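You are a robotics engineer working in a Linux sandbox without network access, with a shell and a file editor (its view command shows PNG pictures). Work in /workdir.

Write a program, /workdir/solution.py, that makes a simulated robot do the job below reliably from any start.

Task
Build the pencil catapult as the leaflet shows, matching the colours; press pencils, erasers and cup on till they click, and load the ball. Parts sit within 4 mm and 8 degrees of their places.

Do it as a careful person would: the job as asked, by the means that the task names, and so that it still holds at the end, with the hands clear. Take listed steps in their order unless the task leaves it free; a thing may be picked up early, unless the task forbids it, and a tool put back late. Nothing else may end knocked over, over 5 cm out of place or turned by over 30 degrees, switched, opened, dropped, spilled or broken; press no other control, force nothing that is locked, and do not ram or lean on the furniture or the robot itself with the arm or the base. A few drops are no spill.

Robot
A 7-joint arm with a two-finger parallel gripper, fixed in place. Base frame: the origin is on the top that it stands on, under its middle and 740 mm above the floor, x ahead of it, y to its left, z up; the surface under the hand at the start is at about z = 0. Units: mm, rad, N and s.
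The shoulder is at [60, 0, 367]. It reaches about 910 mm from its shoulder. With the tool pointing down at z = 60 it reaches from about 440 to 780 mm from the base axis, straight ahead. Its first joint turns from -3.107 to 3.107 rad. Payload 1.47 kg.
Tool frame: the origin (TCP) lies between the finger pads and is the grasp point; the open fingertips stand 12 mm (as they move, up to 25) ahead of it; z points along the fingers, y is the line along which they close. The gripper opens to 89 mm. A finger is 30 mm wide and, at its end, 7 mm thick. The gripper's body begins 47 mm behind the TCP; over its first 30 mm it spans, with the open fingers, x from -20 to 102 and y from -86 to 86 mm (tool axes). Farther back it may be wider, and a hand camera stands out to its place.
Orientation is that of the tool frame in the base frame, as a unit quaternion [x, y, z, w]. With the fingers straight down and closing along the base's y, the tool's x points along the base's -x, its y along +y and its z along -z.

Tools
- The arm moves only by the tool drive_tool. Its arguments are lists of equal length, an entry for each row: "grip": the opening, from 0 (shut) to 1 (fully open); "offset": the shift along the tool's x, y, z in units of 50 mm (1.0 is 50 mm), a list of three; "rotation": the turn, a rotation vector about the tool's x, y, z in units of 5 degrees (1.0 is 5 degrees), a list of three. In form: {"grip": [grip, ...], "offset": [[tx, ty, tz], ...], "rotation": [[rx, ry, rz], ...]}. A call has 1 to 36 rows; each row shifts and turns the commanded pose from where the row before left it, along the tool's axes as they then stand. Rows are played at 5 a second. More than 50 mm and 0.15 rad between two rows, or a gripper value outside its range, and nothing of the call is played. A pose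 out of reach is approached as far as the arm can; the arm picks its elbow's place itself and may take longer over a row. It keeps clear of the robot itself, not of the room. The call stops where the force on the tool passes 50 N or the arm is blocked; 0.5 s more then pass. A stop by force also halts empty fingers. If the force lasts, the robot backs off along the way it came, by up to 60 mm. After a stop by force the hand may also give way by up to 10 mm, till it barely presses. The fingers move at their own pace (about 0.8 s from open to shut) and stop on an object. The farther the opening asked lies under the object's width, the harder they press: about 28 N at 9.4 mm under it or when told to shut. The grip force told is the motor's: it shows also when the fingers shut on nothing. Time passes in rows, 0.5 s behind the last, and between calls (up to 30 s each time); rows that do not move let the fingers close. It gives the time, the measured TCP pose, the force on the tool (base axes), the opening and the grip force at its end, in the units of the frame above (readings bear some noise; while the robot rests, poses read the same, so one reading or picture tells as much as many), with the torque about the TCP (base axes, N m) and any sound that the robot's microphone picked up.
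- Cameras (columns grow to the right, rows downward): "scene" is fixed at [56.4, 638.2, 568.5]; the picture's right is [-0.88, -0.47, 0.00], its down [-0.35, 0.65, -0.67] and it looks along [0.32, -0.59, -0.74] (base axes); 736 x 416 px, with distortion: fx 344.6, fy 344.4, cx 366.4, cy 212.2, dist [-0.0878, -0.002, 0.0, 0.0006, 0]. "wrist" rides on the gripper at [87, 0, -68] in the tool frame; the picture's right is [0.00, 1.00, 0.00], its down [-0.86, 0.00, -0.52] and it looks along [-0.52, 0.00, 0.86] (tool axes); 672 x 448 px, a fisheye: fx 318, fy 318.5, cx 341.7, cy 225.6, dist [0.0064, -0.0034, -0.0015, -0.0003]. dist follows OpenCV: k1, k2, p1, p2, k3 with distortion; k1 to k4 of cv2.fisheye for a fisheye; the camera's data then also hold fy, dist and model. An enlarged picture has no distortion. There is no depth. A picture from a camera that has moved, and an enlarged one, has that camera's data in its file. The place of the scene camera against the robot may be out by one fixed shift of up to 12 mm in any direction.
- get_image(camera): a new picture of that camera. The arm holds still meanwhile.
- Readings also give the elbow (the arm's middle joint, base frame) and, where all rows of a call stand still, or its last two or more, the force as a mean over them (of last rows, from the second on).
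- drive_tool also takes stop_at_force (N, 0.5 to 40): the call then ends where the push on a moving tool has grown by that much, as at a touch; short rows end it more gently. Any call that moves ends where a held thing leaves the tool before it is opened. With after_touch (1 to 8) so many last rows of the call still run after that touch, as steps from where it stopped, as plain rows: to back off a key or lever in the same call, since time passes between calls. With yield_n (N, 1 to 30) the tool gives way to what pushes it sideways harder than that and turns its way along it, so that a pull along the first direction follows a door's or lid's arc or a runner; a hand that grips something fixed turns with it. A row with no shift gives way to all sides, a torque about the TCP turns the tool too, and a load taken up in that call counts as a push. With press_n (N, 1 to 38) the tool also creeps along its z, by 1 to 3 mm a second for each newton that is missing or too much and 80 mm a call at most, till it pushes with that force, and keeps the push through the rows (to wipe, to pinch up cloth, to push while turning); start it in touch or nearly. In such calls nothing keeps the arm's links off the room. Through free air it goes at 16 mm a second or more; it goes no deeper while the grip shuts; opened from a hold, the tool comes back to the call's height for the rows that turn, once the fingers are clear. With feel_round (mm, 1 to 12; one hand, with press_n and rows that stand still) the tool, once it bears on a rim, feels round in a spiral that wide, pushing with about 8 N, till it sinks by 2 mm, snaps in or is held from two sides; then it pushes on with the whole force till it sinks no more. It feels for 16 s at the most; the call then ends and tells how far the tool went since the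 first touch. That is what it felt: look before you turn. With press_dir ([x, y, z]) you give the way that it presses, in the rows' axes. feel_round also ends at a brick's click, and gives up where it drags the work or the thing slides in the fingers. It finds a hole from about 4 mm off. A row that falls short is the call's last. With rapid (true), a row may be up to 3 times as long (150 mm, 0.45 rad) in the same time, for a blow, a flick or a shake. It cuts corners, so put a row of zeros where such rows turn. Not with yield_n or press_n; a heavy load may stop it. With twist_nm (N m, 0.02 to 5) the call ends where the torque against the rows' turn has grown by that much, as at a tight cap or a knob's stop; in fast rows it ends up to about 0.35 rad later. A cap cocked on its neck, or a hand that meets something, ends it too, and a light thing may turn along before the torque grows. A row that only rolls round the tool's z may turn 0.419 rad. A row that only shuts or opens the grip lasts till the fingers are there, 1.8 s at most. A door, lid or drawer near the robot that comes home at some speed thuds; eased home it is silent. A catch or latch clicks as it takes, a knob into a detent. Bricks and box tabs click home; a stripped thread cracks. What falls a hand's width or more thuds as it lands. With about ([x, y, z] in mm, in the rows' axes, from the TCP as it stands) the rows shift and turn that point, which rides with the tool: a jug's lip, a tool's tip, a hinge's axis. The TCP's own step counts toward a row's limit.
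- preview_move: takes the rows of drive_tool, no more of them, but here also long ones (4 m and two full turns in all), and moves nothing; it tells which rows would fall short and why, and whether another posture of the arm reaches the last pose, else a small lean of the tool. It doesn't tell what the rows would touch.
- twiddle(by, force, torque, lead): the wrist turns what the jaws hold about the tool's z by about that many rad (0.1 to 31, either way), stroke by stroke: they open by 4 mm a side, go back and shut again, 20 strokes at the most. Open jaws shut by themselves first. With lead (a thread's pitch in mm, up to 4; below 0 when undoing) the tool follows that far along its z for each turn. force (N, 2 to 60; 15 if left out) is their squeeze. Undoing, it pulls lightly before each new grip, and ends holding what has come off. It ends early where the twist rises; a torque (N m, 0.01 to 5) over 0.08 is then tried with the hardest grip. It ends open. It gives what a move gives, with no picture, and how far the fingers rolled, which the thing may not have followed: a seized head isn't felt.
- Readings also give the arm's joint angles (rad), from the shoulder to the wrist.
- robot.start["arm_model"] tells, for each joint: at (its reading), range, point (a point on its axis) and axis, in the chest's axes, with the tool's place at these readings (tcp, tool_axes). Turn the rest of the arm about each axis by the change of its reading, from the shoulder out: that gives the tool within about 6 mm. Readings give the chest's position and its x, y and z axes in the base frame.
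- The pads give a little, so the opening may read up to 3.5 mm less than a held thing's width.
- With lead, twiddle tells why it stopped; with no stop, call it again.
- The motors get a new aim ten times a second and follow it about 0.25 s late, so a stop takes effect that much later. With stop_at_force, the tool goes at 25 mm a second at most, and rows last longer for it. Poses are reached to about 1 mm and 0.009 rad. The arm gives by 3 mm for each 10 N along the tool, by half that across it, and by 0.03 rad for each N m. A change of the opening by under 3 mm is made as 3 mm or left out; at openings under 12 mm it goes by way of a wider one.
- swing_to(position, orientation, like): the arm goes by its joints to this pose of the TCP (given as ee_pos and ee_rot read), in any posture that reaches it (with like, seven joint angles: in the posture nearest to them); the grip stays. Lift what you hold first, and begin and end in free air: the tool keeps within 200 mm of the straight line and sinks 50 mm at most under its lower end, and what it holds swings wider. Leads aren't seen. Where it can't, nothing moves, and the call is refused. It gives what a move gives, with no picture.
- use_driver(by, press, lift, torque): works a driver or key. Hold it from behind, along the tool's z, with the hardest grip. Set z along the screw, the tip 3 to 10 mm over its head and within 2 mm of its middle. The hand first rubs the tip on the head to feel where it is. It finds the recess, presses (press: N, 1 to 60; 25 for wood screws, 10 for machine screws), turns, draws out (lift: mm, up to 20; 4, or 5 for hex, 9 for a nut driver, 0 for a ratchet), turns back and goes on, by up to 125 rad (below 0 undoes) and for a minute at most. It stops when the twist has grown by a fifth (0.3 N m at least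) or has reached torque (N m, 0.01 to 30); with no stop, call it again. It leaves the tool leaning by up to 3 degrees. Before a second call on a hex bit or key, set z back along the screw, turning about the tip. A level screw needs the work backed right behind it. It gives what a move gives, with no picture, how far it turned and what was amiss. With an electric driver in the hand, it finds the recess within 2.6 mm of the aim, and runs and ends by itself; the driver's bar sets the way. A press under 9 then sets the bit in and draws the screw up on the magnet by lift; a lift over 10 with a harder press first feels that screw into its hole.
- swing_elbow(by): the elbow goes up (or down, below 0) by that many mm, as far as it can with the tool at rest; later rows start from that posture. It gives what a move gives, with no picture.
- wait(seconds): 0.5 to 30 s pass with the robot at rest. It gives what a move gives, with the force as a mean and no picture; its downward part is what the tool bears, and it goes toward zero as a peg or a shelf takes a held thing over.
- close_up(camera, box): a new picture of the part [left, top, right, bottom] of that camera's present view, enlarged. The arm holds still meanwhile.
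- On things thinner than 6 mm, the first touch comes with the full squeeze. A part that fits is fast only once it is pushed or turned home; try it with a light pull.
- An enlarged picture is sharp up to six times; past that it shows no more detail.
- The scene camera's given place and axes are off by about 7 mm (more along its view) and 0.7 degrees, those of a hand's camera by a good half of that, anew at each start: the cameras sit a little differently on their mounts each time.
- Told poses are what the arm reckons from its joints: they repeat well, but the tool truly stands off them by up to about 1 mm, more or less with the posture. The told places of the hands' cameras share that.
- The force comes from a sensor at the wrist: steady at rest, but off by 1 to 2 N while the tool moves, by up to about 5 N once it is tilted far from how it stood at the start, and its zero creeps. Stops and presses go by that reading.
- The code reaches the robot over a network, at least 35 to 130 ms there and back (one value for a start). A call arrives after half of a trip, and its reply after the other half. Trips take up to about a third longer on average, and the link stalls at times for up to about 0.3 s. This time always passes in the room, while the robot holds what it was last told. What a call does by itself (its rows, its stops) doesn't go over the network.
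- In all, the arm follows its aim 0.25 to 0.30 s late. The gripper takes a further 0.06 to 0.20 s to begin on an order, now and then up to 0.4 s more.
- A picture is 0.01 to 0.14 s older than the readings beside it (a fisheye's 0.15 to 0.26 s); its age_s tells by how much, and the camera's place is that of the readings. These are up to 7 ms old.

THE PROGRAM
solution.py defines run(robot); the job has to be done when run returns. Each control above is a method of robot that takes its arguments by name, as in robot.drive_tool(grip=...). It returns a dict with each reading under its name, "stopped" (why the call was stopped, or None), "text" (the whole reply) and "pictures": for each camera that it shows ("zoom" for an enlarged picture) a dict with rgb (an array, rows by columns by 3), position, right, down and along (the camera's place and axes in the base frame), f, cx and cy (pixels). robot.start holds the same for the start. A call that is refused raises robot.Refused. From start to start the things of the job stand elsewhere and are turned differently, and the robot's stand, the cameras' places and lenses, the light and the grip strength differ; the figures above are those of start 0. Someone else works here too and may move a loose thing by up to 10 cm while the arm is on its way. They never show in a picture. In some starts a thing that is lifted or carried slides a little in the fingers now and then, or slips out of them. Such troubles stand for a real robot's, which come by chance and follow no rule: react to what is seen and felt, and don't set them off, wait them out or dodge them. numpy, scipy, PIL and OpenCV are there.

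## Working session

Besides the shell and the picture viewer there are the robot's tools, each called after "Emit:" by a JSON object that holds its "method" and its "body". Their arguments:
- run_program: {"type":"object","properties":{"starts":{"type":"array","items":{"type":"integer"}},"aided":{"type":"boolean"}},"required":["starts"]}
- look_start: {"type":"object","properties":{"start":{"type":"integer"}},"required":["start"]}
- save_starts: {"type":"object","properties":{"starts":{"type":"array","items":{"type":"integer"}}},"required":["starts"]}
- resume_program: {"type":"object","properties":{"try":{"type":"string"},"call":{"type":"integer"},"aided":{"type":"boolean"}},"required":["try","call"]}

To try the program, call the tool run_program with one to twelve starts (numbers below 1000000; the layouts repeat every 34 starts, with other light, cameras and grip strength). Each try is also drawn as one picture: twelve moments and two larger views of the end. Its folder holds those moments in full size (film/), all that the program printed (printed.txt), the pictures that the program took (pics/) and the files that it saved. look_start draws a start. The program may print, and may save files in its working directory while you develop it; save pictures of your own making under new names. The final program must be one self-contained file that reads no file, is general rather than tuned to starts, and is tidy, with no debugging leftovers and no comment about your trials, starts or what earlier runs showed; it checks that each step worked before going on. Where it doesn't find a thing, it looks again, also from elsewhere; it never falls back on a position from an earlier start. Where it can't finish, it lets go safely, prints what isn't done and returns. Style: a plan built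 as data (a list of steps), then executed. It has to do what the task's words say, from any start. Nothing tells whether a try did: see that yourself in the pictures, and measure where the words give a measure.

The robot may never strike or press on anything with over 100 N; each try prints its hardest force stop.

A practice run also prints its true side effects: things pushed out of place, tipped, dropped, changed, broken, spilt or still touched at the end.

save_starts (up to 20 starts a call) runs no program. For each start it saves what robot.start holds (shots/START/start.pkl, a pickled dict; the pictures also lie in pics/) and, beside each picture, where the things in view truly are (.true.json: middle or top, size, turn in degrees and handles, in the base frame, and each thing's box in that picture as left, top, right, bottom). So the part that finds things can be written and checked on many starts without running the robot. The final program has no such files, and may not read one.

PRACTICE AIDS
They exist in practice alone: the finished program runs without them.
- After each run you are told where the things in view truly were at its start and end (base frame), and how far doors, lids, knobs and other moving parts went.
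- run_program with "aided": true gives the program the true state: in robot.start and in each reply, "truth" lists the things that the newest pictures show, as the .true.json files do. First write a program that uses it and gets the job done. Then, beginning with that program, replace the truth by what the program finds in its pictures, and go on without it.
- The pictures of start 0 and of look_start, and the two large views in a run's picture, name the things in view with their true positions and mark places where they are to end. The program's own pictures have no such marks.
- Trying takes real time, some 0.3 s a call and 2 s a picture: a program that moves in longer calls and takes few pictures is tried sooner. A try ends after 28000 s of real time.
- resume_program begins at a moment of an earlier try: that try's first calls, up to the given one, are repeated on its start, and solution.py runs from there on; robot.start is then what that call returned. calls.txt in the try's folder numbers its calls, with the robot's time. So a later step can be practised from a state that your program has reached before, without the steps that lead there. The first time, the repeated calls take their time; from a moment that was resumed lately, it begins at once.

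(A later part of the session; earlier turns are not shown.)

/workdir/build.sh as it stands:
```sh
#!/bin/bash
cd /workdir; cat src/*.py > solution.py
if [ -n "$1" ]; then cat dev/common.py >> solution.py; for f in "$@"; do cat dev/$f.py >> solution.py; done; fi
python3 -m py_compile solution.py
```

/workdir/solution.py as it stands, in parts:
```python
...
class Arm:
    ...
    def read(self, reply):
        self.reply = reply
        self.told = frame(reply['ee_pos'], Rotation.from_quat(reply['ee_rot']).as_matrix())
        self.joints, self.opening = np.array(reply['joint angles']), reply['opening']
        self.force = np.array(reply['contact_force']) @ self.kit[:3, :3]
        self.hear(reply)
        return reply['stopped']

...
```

```bash
cd /workdir && head -c 29000 src/60_build.py
```

```text
# ---------------------------------------------------------------------------------------- the plan

@dataclass(frozen=True, eq=False)
class Step:
    """One part of one of the leaflet's steps.

    goal: where the part ends. mouth: the height at which it meets the work. join: how it goes on.
    mate: a shape and its pose in the work, to take aim by. on_arm: whether it swivels with the throwing arm.
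    """
    number: int
    shape: Shape
    where: str
    goal: np.ndarray
    mouth: float
    join: str
    mate: tuple = None
    on_arm: bool = False

    @property
    def goals(self):
        """Where the hand may let go of the part, as (pose, cost)."""
        return [(shifted(self.goal, drop * UP), drop / 5) for drop in ((4, 7, 11) if self.join == 'lay' else (0,))]

    def __str__(self):
        return f'step {self.number}, {self.shape.name} {self.where}'


ALONG = turn(UP, 90)
PENCIL_FOOT, TUBE_FOOT, BLOCK_FOOT, AXLE, KEEPER_FOOT, ERASER_FOOT = 14.2, 28.7, 64.3, 77.3, 81.8, 92.3
ARM_SEAT = frame((0, -25, AXLE), ALONG)
CUP_SEAT = frame(apply(ARM_SEAT, ARM_PEG))
PAIRS = {'on blue and green': 36, 'on yellow and red': -36}
PLAN = (
    [Step(2, PENCIL[colour], 'in its socket', frame((x, y, PENCIL_FOOT)), BASE_TOP, 'press',
          (RING[colour], frame((x, y, BASE_TOP)))) for colour, (x, y) in SOCKETS.items()]
    + [Step(3, TUBE, f'on the {colour} pencil', frame((x, y, TUBE_FOOT)), PENCIL_TIP, 'slide')
       for colour, (x, y) in SOCKETS.items()]
    + [Step(4, BLOCK, pair, frame((x, -25, BLOCK_FOOT), ALONG), PENCIL_TIP, 'slide') for pair, x in PAIRS.items()]
    + [Step(5, THROWER, 'in the notches', ARM_SEAT, KEEPER_FOOT, 'slide')]
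    + [Step(6, KEEPER, pair, frame((x, -25, KEEPER_FOOT), ALONG), PENCIL_TIP, 'slide') for pair, x in PAIRS.items()]
    + [Step(7, ERASER[colour], 'on its pencil', frame((x, y, ERASER_FOOT)), PENCIL_TIP, 'press')
       for colour, (x, y) in SOCKETS.items()]
    + [Step(8, CUP, "on the arm's peg", CUP_SEAT, CUP_SEAT[2, 3] + 7, 'press', (THROWER, ARM_SEAT), True),
       Step(9, BALL, 'in the cup', shifted(CUP_SEAT, 20.8 * UP), CUP_SEAT[2, 3] + 20, 'lay', (CUP, CUP_SEAT), True)])


# ------------------------------------------------------------------------------------ doing the work

def least_change(shape, old, new):
    """The motion that takes a shape from one pose to another, leaving out any turn that does not show."""
    if not shape.round:
        return new @ inverse(old)
    axes = np.eye(3) if shape is BALL else swing_onto(old[:3, 2], new[:3, 2])
    return frame(apply(new, shape.middle) - axes @ apply(old, shape.middle), axes)


class Builder:
    """Carries out the steps."""
    ATTEMPTS = 8

    def __init__(self, arm, scene):
        self.arm, self.scene = arm, scene
        self.thing = self.held = self.width = self.stop = self.free_force = None
        self.parts, self.clicks_before, self.misses = {}, 0, 0

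    # -- getting a part into the hand

    def choose(self, step):
        """The next Transfer toward a step's goal."""
        scene = self.scene
        loose = [thing for thing in scene.things if thing.shape is step.shape and not thing.fitted]
        for thing in scene.missing():
            if thing.last_place is not None or thing in loose and all(other.pose is None for other in loose):
                scene.find(thing)
        loose = sorted((thing for thing in loose if thing.pose is not None), key=lambda thing: norm(thing.place - step.goal[:3, 3]))
        if not loose:
            raise Trouble(f'the {step.shape.name} is nowhere in sight')
        for thing in loose:
            transfer = plan_transfer(scene.space(thing), thing, step.goals)
            if transfer:
                transfer.last = True
                return transfer
        for thing in loose:
            transfer = plan_regrip(scene.space(thing), thing, step.goals, scene.free_spots(thing))
            if transfer:
                return transfer
        self.arm.shunned.clear()
        self.misses += 1
        for thing in loose:
            scene.inspect(thing)
            if self.misses > 1:
                self.shove(thing)
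        raise Trouble(f'no hold serves for the {step.shape.name}')

    def shove(self, thing):
        """Pushes a hemmed-in thing out with the fingertips, if they can get at it."""
        arm = self.arm
        stop, push = plan_shove(self.scene.space(), self.scene.space(thing), thing) or (None, None)
        if stop:
            arm.set_grip(0)
            self.go_over(stop)
            if not self.approach(stop.tool, stop_at_force=5):
                thing.lose()
                arm.line(shifted(stop.tool, push), step=2, stop_at_force=4)
                arm.line(stop.tool, stop_at_force=5)
            arm.line(stop.above)

    def go_over(self, stop):
        self.stop = stop
        self.scene.space().travel(stop.above, stop.joints)

    def approach(self, pose, **options):
        """A straight move at the present Stop, which is shunned from now on if the arm cannot make it."""
        stopped = self.arm.line(pose, **options)
        if stopped == Arm.FELL_SHORT:
            self.arm.shunned.append((self.stop.joints, 0.2))
        return stopped

    def side_view(self, thing, stop):
        """A pose and its posture, beside a Stop's upper pose, from which the thing shows too; or None."""
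        space, corners = self.scene.space(), apply(thing.pose, thing.shape.corners)
        for side, up in ((60, 35), (-60, 35), (40, 15), (-40, 15)):
            aside = shifted(stop.above, side * unit(stop.above[:3, 1] * [1, 1, 0]) + up * UP)
            joints = space.follow(aside, stop.joints)
            if (joints is not None and space.hand_gap(aside, stop.opening) > 8 and space.serves(joints, 8)
                    and self.scene.space(thing).sees(aside, corners) and space.is_free(joints, stop.joints)):
                return aside, joints
        return None

    def measure_on_the_way(self, thing, stop):
        """Goes to over a Stop and measures the thing there in two close views, the second from that pose if it shows."""
        arm, scene, corners, self.stop = self.arm, self.scene, apply(thing.pose, thing.shape.corners), stop
        if not scene.space(thing).sees(stop.above, corners):
            scene.inspect(thing)
            self.go_over(stop)
            arm.set_grip(stop.opening)
            return
        aside = self.side_view(thing, stop)
        if aside:
            scene.space().travel(*aside)
        else:
            scene.look_closely(corners, [thing.place - apply(stop.above, arm.mount[:3, 3])])
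        arm.set_grip(stop.opening)
        first = arm.close_up(corners)
        if not aside:
            self.go_over(stop)
        if self.approach(stop.above, rest=1):
            raise Trouble('the hand did not get there')
        scene.check(arm.picture(), thing)
        scene.measure(thing, [first, arm.close_up(corners)])

    def pick_up(self, transfer):
        """Measures a thing and takes it; False if what was seen calls for a new plan."""
        arm, scene, thing, pick, width = self.arm, self.scene, transfer.thing, transfer.pick, transfer.width
        before, lost, shape = thing.pose, len(scene.missing()), thing.shape
        self.measure_on_the_way(thing, pick)
        change = least_change(shape, before, thing.pose)
        tool, space = change @ pick.tool, scene.space(thing)
        if (len(scene.missing()) > lost or norm(tool[:3, 3] - pick.tool[:3, 3]) > 5 or norm(rotvec(change[:3, :3])) > 0.12
                or min(space.hand_gap(tool, opening) for opening in (pick.opening, shape.squeezed_width(width))) < 0.2):
            return False
        rise = pick.above[:3, 3] - pick.tool[:3, 3]
        above, in_work = shifted(tool, rise), over_work(apply(thing.pose, shape.corners))
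        if self.approach(above) or self.approach(tool, stop_at_force=6):
            arm.line(above)
            raise Trouble(f'the fingers met something beside the {shape.name}')
        off, self.free_force = inverse(arm.pose) @ tool, arm.force
        arm.set_grip(width - 14)
        if not arm.holding or arm.opening > width + 2.5:
            arm.set_grip(pick.opening)
            arm.line(above)
            raise Trouble(f'the {shape.name} was not gripped')
        self.thing, self.width = thing, width
        self.held = frame(off[:3, 3] * [1, 0, 1]) @ inverse(pick.tool) @ pick.part
        arm.load = apply(self.held, shape.skin)
        thing.lose()
        if in_work and (arm.line(shifted(tool, 5 * unit(rise)), stop_at_force=8) or self.push[2] < -1.8):
            arm.line(tool, stop_at_force=5)
            self.let_go(pick)
            raise Trouble(f'the {shape.name} is stuck in the work')
        if arm.line(shifted(tool, 22 * unit(rise)), stop_at_force=20) or arm.line(above):
            raise Trouble(f'the {shape.name} did not come up')
        self.feel_hold()
        return True

    def fetch(self, step):
        """Gets a part into the hand in a hold that serves for the step; gives the Stop at its goal."""
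        for _ in range(8):
            transfer = self.choose(step)
            if self.pick_up(transfer):
                if transfer.last:
                    return transfer.place
                self.set_down(transfer.place)
        raise Trouble(f'the {step.shape.name} cannot be brought into a good hold')

    # -- carrying it

    def feel_hold(self):
        arm, thing = self.arm, self.thing
        thing.last_place = apply(arm.pose @ self.held, thing.shape.middle)
        if not arm.holding:
            self.thing = arm.load = None
            raise Trouble(f'the {thing.shape.name} slipped out of the fingers')

    def measure_hold(self):
        """Measures how the thing sits in the fingers."""
        arm, shape = self.arm, self.thing.shape
        self.feel_hold()
        if shape.soft:
            shape = shape.squeezed(self.held[1, :3], min(1, (arm.opening + 0.5) / self.width))
        pose, screens = arm.pose @ self.held, self.scene.screens()
        corners = apply(pose, shape.corners)
        fit = fit_held(shape, pose, arm.pose, arm.close_up(corners), screens)
        if fit.support < 0.72:
            view = arm.close_up(np.vstack([corners, corners - 35 * UP]))
            for sideways in ((0,), (-12, 0, 12))[:1 + (fit.support < 0.5)]:
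                slid = fit_slid(shape, pose, arm.pose, view, screens, sideways)
                if (slid.support > max(fit.support + 0.15, 0.65) and slid.count > 12
                        and norm(apply(slid.pose, shape.corners) - corners).max() > 6):
                    fit = slid
        self.held = inverse(arm.pose) @ fit.pose
        arm.load = apply(self.held, shape.skin)

    def carry_to(self, stop):
        """Carries the held thing to over a Stop; gives the tool's pose that puts it there."""
        arm, shape = self.arm, self.thing.shape
        if stop is None:
            arm.shunned.clear()
            raise Trouble(f'the {shape.name} cannot be put there in this hold')
        self.go_over(stop)
        arm.pause()
        self.measure_hold()
        return least_change(shape, arm.pose @ self.held, stop.part) @ arm.pose

    def sight(self, shape, pose):
        """How far a shape in the work is seen to lie from its pose, sideways."""
        arm, scene = self.arm, self.scene
        mate = [thing for thing in scene.things if thing.shape is shape]
        start = mate[0].pose if mate and shape.round else pose
        held = [solid.moved(arm.pose @ self.held) for solid in self.thing.shape.solids]
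        spot = apply(arm.pose @ self.held, self.thing.shape.middle) * [1, 1, 0] + pose[2, 3] * UP
        view = arm.close_up(spot + circle(24, 0, 8))
        fit = fit_shape(shape, start, [view], Obstacles(scene.solids(*mate) + held), (4.5, 3, 1.5, 0.8),
                        (2, 2, 0.05, 0.05, 0.05, 0.3), frame(spot))
        seen = fit.pose if fit.support > 0.5 and fit.count > 12 else start
        return (apply(seen @ inverse(pose), spot) - spot) * [1, 1, 0] if not shape.round else (seen - pose)[:3, 3] * [1, 1, 0]

    # -- putting it on

    @property
    def push(self):
        """The force of the work on the hand."""
        return self.arm.force - self.free_force

    def hover(self, tool, height):
        """Comes down to a height over a pose; gives the pose to aim at, trimmed by the error that the arm shows."""
        arm = self.arm
        start = np.clip(arm.pose[2, 3] - tool[2, 3], height + 8, height + 32)
        if self.approach(shifted(tool, start * UP)) or self.approach(shifted(tool, height * UP), rest=2, stop_at_force=6):
            raise Trouble('the hand met something on its way in')
        self.free_force = arm.force
        return shifted(tool, np.clip(tool[:3, 3] - arm.pose[:3, 3], -2, 2) * [0.6, 0.6, 0])

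    def bear_down(self, limit, floor, done):
        """Pushes down in short steps, giving way sideways, till done(), a force, or the tool's lowest height."""
        arm = self.arm
        for _ in range(16):
            sideways = np.clip(0.3 * self.push, -1.5, 1.5) * [1, 1, 0]
            arm.line(shifted(arm.commanded, sideways - (3.5 if self.push[2] < 8 < limit / 2 else 2.2) * UP), rest=2)
            if done():
                return True
            if self.push[2] > limit or arm.pose[2, 3] < floor:
                break
        return False

    def ease_off(self):
        self.arm.line(self.arm.pose)
        if self.free_force is not None and 2 < self.push[2] < 12:
            self.arm.line(shifted(self.arm.commanded, 0.35 * self.push[2] * UP))

    def slide(self, tool, height, short=2.2):
        """Lowers the held part to its seat, or that much short of it, and works it free where it catches."""
        arm, clicks = self.arm, self.arm.clicks
        if self.scene.space().hand_gap(tool, self.width) < -0.5:
            raise Trouble(f'the {self.thing.shape.name} has slid too far in the fingers')
        aim, seat = self.hover(tool, height), tool[2, 3] + short
        for _ in range(5):
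            arm.line(shifted(aim, -1.5 * UP), stop_at_force=4)
            caught = arm.pose[2, 3]
            if caught < seat or arm.clicks > clicks:
                return
            if not self.bear_down(9, seat, lambda: arm.pose[2, 3] < caught - 2 and self.push[2] < 3):
                self.ease_off()
                if arm.pose[2, 3] < seat or arm.clicks > clicks:
                    return
                arm.feel_round(4, 9)
            aim = shifted(aim, (arm.commanded[:3, 3] - aim[:3, 3]) * [1, 1, 0])
        raise Trouble(f'the {self.thing.shape.name} jammed')

    def press(self, tool, height):
        arm, clicks = self.arm, self.arm.clicks
        self.slide(tool, height, min(6, height / 2 - 0.7))
        if arm.clicks == clicks:
            self.bear_down(32, tool[2, 3] - 6, lambda: arm.clicks > clicks)
        self.ease_off()

    def lay(self, tool, _):
        """Comes down as far toward a pose as leaves the fingers room to open."""
        space = self.scene.space()
        self.hover(tool, next((height for height in range(12) if all(
            space.hand_gap(shifted(tool, height * UP), opening) > 2.5 for opening in (self.width, self.stop.opening))), 12))

    def let_go(self, stop):
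        arm, thing = self.arm, self.thing
        self.feel_hold()
        thing.pose = arm.pose @ self.held
        arm.set_grip(stop.opening)
        self.thing = arm.load = None
        arm.line(shifted(arm.pose, stop.above[:3, 3] - stop.tool[:3, 3]), step=20, rest=1)

    def set_down(self, stop):
        arm, tool = self.arm, self.carry_to(stop)
        try:
            arm.line(shifted(self.hover(tool, 9), -3 * UP), step=2, stop_at_force=3)
        except Trouble:
            if norm(arm.pose[:3, 3] - tool[:3, 3]) > 38:
                raise
        self.ease_off()
        self.let_go(stop)

    def tamp(self, thing):
        """Presses a part home with the fingertips."""
        arm, shape = self.arm, thing.shape
        top = shape.corners[:, 2].max() + fingertip(shape.crown)
        hold = frame((0, 0 if shape.crown else 2.5, top), pointing_down(0))
        stop = plan_stop(self.scene.space(thing), shape, hold, shape.crown, [(frame(thing.pose[:3, 3]), 0)], 0)
        if stop is None:
            raise Trouble(f'the fingertips cannot get at the {shape.name}')
        self.go_over(stop)
        arm.set_grip(shape.crown)
        arm.line(shifted(self.hover(stop.tool, 8), -12 * UP), stop_at_force=4)
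        self.bear_down(38, stop.tool[2, 3] - 14, lambda: self.clicked)
        arm.line(stop.above, step=20, rest=1)

    # -- checking and trying again

    @property
    def clicked(self):
        return self.arm.clicks > self.clicks_before

    def height_over_seat(self, step, thing):
        """Looks for a part at its place, from up to three sides; gives how far it is short of home, or None."""
        arm, shape, sights, found = self.arm, step.shape, [], None
        corners, screens = apply(step.goal, shape.corners), self.scene.screens(thing)
        for _ in range(3):
            if sights:
                self.scene.look_closely(corners, sights)
            view = arm.close_up(corners)
            sights.append(step.goal[:3, 3] - view.eye)
            for lift in (0, 8) if step.join == 'press' else (0,):
                fit = fit_shape(shape, shifted(step.goal, lift * UP), [view], screens, (4, 2, 1.2, 0.8), (1.2, 1.2, 3, 1, 1, 1))
                off = apply(fit.pose, shape.middle) - apply(step.goal, shape.middle)
                if fit.support > 0.5 and fit.count > 14 and norm(off[:2]) < (9 if step.on_arm else 3.5) and -3 < off[2] < 16:
                    thing.pose, found = fit.pose, off[2]
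                    if found < 3:
                        return found
        return found

    def install(self, step):
        """Fetches a part unless one is in the hand, joins it to the work, and lets go."""
        stop = self.fetch(step) if self.thing is None else self.stop_with_hold(step.goals)
        self.parts[step] = self.thing
        tool = self.carry_to(stop)
        if step.mate:
            tool = shifted(tool, self.sight(*step.mate))
        self.clicks_before = self.arm.clicks
        getattr(self, step.join)(tool, step.mouth + 3 - apply(stop.part, step.shape.corners)[:, 2].min())
        self.let_go(stop)

    def secure(self, step):
        """Checks that a step's part is in its place, and presses it home if it has not clicked."""
        thing = self.parts[step]
        height = self.height_over_seat(step, thing)
        if height is not None and step.join == 'press' and not (self.clicked and height < 3):
            self.tamp(thing)
            height = self.height_over_seat(step, thing)
        if height is None and step.join == 'press' and self.clicked:
            thing.lose()
            self.scene.find(thing)
            if thing.pose is None or norm(thing.place - apply(step.goal, step.shape.middle)) < 12:
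                thing.pose, height = step.goal, 0
        if height is None or height > 3:
            thing.lose()
            del self.parts[step]
            raise Trouble(f'the {step.shape.name} is not in its place')
        thing.fitted = True

    def line_up(self):
        """Nudges the cup back over the post, from both sides, if the throwing arm has swivelled."""
        arm, (step, cup) = self.arm, next(item for item in self.parts.items() if item[0].shape is CUP)
        riders = [thing for on, thing in self.parts.items() if on.on_arm]
        for _ in range(3):
            if self.height_over_seat(step, cup) is None or abs(cup.pose[0, 3]) < 2.5:
                return
            width = CUP.grips[0].width
            stop = plan_stop(self.scene.space(*riders), replace(CUP, spins=2), frame(30 * UP, pointing_down(90)), width,
                             step.goals, 26)
            if stop is None:
                return
            self.go_over(stop)
            arm.set_grip(stop.opening)
            if not self.approach(stop.tool, stop_at_force=5):
                arm.set_grip(width + 1)
                arm.set_grip(stop.opening)
            arm.line(stop.above, step=20, rest=1)

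    def was_left_there(self, step):
        """Whether a step's part left the fingers over its place."""
        thing = self.parts.get(step)
        return thing not in (None, self.thing) and thing.place is not None and norm((thing.place - step.goal[:3, 3])[:2]) < 40

    def stop_with_hold(self, goals, shape=None):
        return plan_stop(self.scene.space(), shape or self.thing.shape, inverse(self.held), self.width, goals)

    def put_aside(self):
        """Sets the held thing down on a free spot: at rest if the hold allows, or else as low as it can."""
        shape, spots = self.thing.shape, self.scene.free_spots(self.thing)
        stop = self.stop_with_hold([(pose, 0) for spot in spots for group in rest_poses(shape, spot) for pose in group])
        if stop is None:
            poses = [grounded(shape, spot, pointing_down(yaw, tilt) @ self.held[:3, :3])
                     for spot in spots for yaw in range(0, 360, 45) for tilt in range(-60, 61, 20)]
            goals = [(shifted(pose, lift * UP), (apply(pose, shape.middle)[2] + 3 * lift) / 5)
                     for pose in poses for lift in (0, 12)]
            stop = self.stop_with_hold(goals, replace(shape, spins=1, reversible=False))
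        self.set_down(stop)

    def rise(self):
        """Lifts the hand, and what it holds, straight up out of the work; False if it is held back."""
        arm = self.arm
        low = apply(arm.pose, slab((-15, 15), (-20, 20), [25]) if arm.load is None else arm.load)
        lack = (PENCIL_TIP + 22 if over_work(low) else 58) - low[:, 2].min()
        return lack < 5 or not arm.line(shifted(arm.pose, lack * UP), stop_at_force=9)

    def release(self):
        """Opens the fingers where they are, and rises."""
        self.ease_off()
        if self.thing is not None:
            self.thing.last_place = apply(self.arm.pose @ self.held, self.thing.shape.middle)
            self.arm.set_grip(self.width + 8)
        self.thing = self.arm.load = None
        self.rise()

    def recover(self, keep_hold):
        """Gets the hand clear after a failed attempt."""
        with contextlib.suppress(Trouble):
            if self.thing is not None:
                self.feel_hold()
        if not self.rise():
            self.release()
        with contextlib.suppress(Trouble):
            if self.thing is not None and not keep_hold:
                self.measure_hold()
                self.put_aside()

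    def carry_out(self, step):
        self.clicks_before, self.misses = self.arm.clicks, 0
        self.arm.shunned.clear()
        for attempt in range(1, self.ATTEMPTS + 1):
            try:
                if not self.was_left_there(step):
                    self.install(step)
                self.secure(step)
                if step.on_arm:
                    self.line_up()
                return
            except Trouble:
                self.recover(keep_hold=attempt % 2)
                if attempt == self.ATTEMPTS:
                    raise

    def withdraw(self):
        """Puts down what the hand may still hold, and moves it clear."""
        arm = self.arm
        self.recover(keep_hold=False)
        if self.thing is not None:
            arm.line(shifted(arm.pose, -250 * UP), stop_at_force=3)
            self.release()
        for height in (100, 50):
            clear = shifted(arm.pose, height * UP)
            if self.scene.space().follow(clear, arm.joints) is not None:
                arm.line(clear, stop_at_force=10)
                break


def run(robot):
    arm = Arm(robot)
    builder, left = Builder(arm, Scene(arm)), list(PLAN)
    try:
        find_kit(arm)
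        builder.scene.set_up()
        while left:
            builder.carry_out(left[0])
            left.pop(0)
    except (Trouble, robot.Refused) as trouble:
        print(f'Stopped: {trouble}.')
    with contextlib.suppress(Trouble, robot.Refused):
        builder.withdraw()
    print('Not done: ' + '; '.join(map(str, left)) if left else 'The catapult is built and loaded.')
```

```bash
cd /workdir && ./build.sh && wc solution.py && (python3 -m pyflakes solution.py || true) && awk 'length>120{print FILENAME": "FNR": "length}' src/*.py | wc -l && awk 'length>120{print FILENAME": "FNR": "length}' src/*.py; python3 - <<'E'
import ast,re,collections
s=open('solution.py').read()
t=ast.parse(s)
names=set()
for n in ast.walk(t):
    if isinstance(n,(ast.FunctionDef,ast.ClassDef)): names.add(n.name)
    if isinstance(n,ast.Name) and isinstance(n.ctx,ast.Store) and n.id.isupper(): names.add(n.id)
    if isinstance(n,ast.Attribute) and isinstance(n.ctx,ast.Store): names.add(n.attr)
for n in sorted(names):
    if len(re.findall(r'\b'+n+r'\b',s))<2: print('unused',n)
E
```

```text
  2278  13664 112986 solution.py
38
src/20_kit.py: 14: 122
src/25_shapes.py: 129: 123
src/30_hand.py: 33: 125
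src/30_hand.py: 119: 127
src/37_fit.py: 79: 131
src/37_fit.py: 126: 125
src/37_fit.py: 149: 123
src/37_fit.py: 181: 126
src/37_fit.py: 204: 129
src/37_fit.py: 207: 124
src/38_search.py: 91: 131
src/40_arm.py: 123: 124
src/40_arm.py: 127: 129
src/40_arm.py: 175: 124
src/40_arm.py: 188: 125
src/50_plan.py: 14: 121
src/50_plan.py: 58: 125
src/50_plan.py: 62: 122
src/50_plan.py: 95: 122
src/50_plan.py: 126: 130
src/50_plan.py: 228: 123
src/50_plan.py: 258: 128
src/55_scene.py: 26: 127
src/55_scene.py: 68: 121
src/55_scene.py: 88: 124
src/55_scene.py: 99: 133
src/55_scene.py: 109: 122
src/55_scene.py: 128: 130
src/55_scene.py: 136: 128
src/60_build.py: 75: 132
src/60_build.py: 131: 121
src/60_build.py: 159: 122
src/60_build.py: 246: 126
src/60_build.py: 259: 122
src/60_build.py: 311: 124
src/60_build.py: 361: 128
src/60_build.py: 363: 125
src/60_build.py: 420: 126
unused PAD_HEEL
unused __post_init__
unused __str__
python3.13: No module named pyflakes
```

```bash
cd /workdir; cat dev/common.py | head -150
```

```text
# ---- development only
import pickle, time, traceback
LOG = open('log.txt', 'w')
def log(*a):
    print(*a, file=LOG, flush=True)
np.set_printoptions(precision=2, suppress=True, linewidth=200)
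RECORD = []
_view_init = View.__init__
def _vi(self, picture, arm, told=None, on_hand=True):
    _view_init(self, picture, arm, told, on_hand)
    self.raw = picture
    if told is None:
        self.number = len(RECORD)
        RECORD.append(dict(picture=picture, tool=arm.told, opening=arm.opening, on_hand=on_hand, clock=arm.reply['clock']))
View.__init__ = _vi
_swing = Arm.swing
LASTERR=['']
def _sw(self, joints, goal=None):
    q0=self.joints; s = _swing(self, joints, goal)
    if not s: log('  swing REFUSED', q0, joints, LASTERR[0])
    else: log(f"   swing t={self.reply['clock']} {self.pose[:3,3].round(1)} q={self.joints} dq={abs(self.joints-joints).max():.2f} op={self.opening}")
    return s
Arm.swing = _sw
_drive = Arm.drive
def _dr(self, rows, rest=0, **g):
    s = _drive(self, rows, rest, **g)
    extra = [l for l in self.reply['text'].splitlines() if l.split(':')[0] not in ('clock','ee_pos','ee_rot','contact_force','torque','opening','gripper_force','mean force','joint angles','elbow','chest position','chest axes',"joints allow a turn about the tool's z of")]
    log(f"   drive t={self.reply['clock']} n={len(rows['grip'])} {g or ''} {self.pose[:3,3].round(1)} F={self.force.round(1)} op={self.opening} g={self.reply['gripper_force']} {[e[:24] if e.startswith('stopped in row') and 'as was asked' in e else e for e in extra] or ''}")
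    return s
Arm.drive = _dr
```

```bash
cd /workdir && cp solution.py tmp/before_wrap.py && awk 'length>120{print FILENAME":"FNR":"$0}' src/*.py; cat dev/ed.py; python3 -c "import black" ; python3 -c "import autopep8"
```

```text
src/20_kit.py:14:NEST = [box((-14, 14), (9.5, 14), (0, 4)).moved(frame((-65, -299, TRAY_TOP), turn(UP, yaw))) for yaw in range(0, 360, 90)]
src/25_shapes.py:129:    return Shape('throwing arm', 'wood', hulls, rims, solids, [Grip(lengthwise(3), 16, (12, 66), (9, 6.5))], 1, tips=False)
src/30_hand.py:33:        groups = ((fingers(opening)[:4], 4, 0), (fingers(opening)[4:], 7, 2), (HAND_BODY[:5], 10, 3), (HAND_BODY[5:], 10, 4))
src/30_hand.py:119:        """The middles of balls (LINK_RADII) that cover the arm from the elbow to the flange, and their gap to the shoulder."""
src/37_fit.py:79:    scores = contrast ** 2 / (contrast ** 2 + 0.1 ** 2) * like[:, inner] * (1 - np.where(rims, 0.2, 0.6)[:, None] * like[:, outer])
src/37_fit.py:126:                offsets, scores = edge_scores(view, pixels + shifts * state[6:] / scale, normals, ranges, rims, span / scale)
src/37_fit.py:149:                trust = touching * 30 / np.sqrt(touching.sum()) / (1 + max(0, now.min() / width) ** 4) / (0.3 + width) ** 2
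src/37_fit.py:181:        leans = [turn(UP, yaw) @ turn(EY, lean) for yaw in range(0, 360, 45) for lean in (50, 90, 130)[:3 - shape.reversible]]
src/37_fit.py:204:        fits = [fit_shape(shape, start, [view], screens, spans, (len(sideways), 0.3, 5, 0.5, 6, 0.5), pivot) for start in starts]
src/37_fit.py:207:    fits = best([pivot @ frame((x, 0, z), turn(EY, tilt)) @ inverse(pivot) @ pose for x in sideways for z in range(0, 33, 8)
src/38_search.py:91:            some = seeds[(bottoms > -3) & (bottoms - floors > -3 - 20 * (0.1 < abs(axes[2, 2]) < 0.9)) & (bottoms - floors < rise)]
src/40_arm.py:123:        return min(own, self.for_elbow.clearance(balls[:5], radii[:5], 40), self.solids.clearance(balls[5:], radii[5:], 40))
src/40_arm.py:127:        return all(abs(joints - shunned)[:6].max() > reach for shunned, reach in self.arm.shunned) and self.arm_gap(joints) > gap
src/40_arm.py:175:        return [shifted(pose, by * (UP + slant * np.sign(480 - norm(outward)) * unit(outward))) for slant in (0, 0.5, -0.5)]
src/40_arm.py:188:        if arm.pose[2, 3] < 300 and all(self.hand_gap(pose, arm.opening) > 3 for pose in np.linspace(arm.pose, goal, 8)[1:]):
src/50_plan.py:14:                           for rank, grip in enumerate(shape.grips) for tilt in np.arange(-180, 180, 7.5 if fine else 15)
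src/50_plan.py:58:    """Poses from a tool's pose at a part to clear above it: straight up, and away from the work also back along the tool."""
src/50_plan.py:62:    return [[shifted(tool, way / way[2] * height) for height in np.linspace(8, rise, int(rise / 12) + 1)] for way in ways]
src/50_plan.py:95:            self.costs[self.holds.attitudes == attitude, k] += min(map(self.space.model.strain, postures), default=np.inf)
src/50_plan.py:126:        seeds = sorted(self.postures[self.holds.attitudes[i], k], key=lambda q: space.model.strain(q) + 0.2 * abs(q - near).max())
src/50_plan.py:228:    """A Stop beside a hemmed-in thing and the shift by which the shut fingertips push it to where more holds fit; or None.
src/50_plan.py:258:                if all(space.hand_gap(pose, 0) > 1.5 for pose in path) and all(q is not None and space.serves(q) for q in ends):
src/55_scene.py:26:        return FLOORS + FIXTURES + ROOM + self.leaflet + [s for thing in self.things if thing not in but for s in thing.solids]
src/55_scene.py:68:                views.append(self.look(np.array([x, y, 52.]), distance - 40, lambda _, sight: angle(sight, wanted) / 10))
src/55_scene.py:88:            colours += list(sample(view.rgb, pixels[None])[0][view.contains(pixels) & ~view.screened(bare, self.screens())])
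src/55_scene.py:99:        fit = max((fit_shape(LEAFLET, start, views, None, (24, 14, 8, 4, 2), (20, 20, 0.1, 0.1, 0.1, 5), start) for start in starts),
src/55_scene.py:109:                    fit = fit_shape(thing.shape, pose, views, self.screens(), (4, 2, 1), (3, 3, 1, 2, 2, 3), resting=True)
src/55_scene.py:128:                    elif all(norm(apply(fit.pose, shape.middle) - other.place) > 15 for other in hunches if other.shape is shape):
src/55_scene.py:136:        return (around.nearest(apply(pose, shape.core)) < -1).mean() < 0.1 and around.nearest(apply(pose, shape.skin)).min() < 5
src/60_build.py:75:        loose = sorted((thing for thing in loose if thing.pose is not None), key=lambda thing: norm(thing.place - step.goal[:3, 3]))
src/60_build.py:131:        """Goes to over a Stop and measures the thing there in two close views, the second from that pose if it shows."""
src/60_build.py:159:        if (len(scene.missing()) > lost or norm(tool[:3, 3] - pick.tool[:3, 3]) > 5 or norm(rotvec(change[:3, :3])) > 0.12
src/60_build.py:246:        return (apply(seen @ inverse(pose), spot) - spot) * [1, 1, 0] if not shape.round else (seen - pose)[:3, 3] * [1, 1, 0]
src/60_build.py:259:        if self.approach(shifted(tool, start * UP)) or self.approach(shifted(tool, height * UP), rest=2, stop_at_force=6):
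src/60_build.py:311:            space.hand_gap(shifted(tool, height * UP), opening) > 2.5 for opening in (self.width, self.stop.opening))), 12))
src/60_build.py:361:                fit = fit_shape(shape, shifted(step.goal, lift * UP), [view], screens, (4, 2, 1.2, 0.8), (1.2, 1.2, 3, 1, 1, 1))
src/60_build.py:363:                if fit.support > 0.5 and fit.count > 14 and norm(off[:2]) < (9 if step.on_arm else 3.5) and -3 < off[2] < 16:
src/60_build.py:420:        return thing not in (None, self.thing) and thing.place is not None and norm((thing.place - step.goal[:3, 3])[:2]) < 40
def sub(f,*pairs):
    p='/workdir/'+f; s=open(p).read()
    for a,b in zip(pairs[::2],pairs[1::2]):
        assert a in s,(f,a); s=s.replace(a,b)
    open(p,'w').write(s)
def cut(f,a,b,new):
    p='/workdir/'+f; s=open(p).read(); i=s.index(a); j=s.index(b,i) if b else len(s)
    open(p,'w').write(s[:i]+new+s[j:])Traceback (most recent call last):
  File "<string>", line 1, in <module>
    import black
ModuleNotFoundError: No module named 'black'
Traceback (most recent call last):
  File "<string>", line 1, in <module>
    import autopep8
ModuleNotFoundError: No module named 'autopep8'
```

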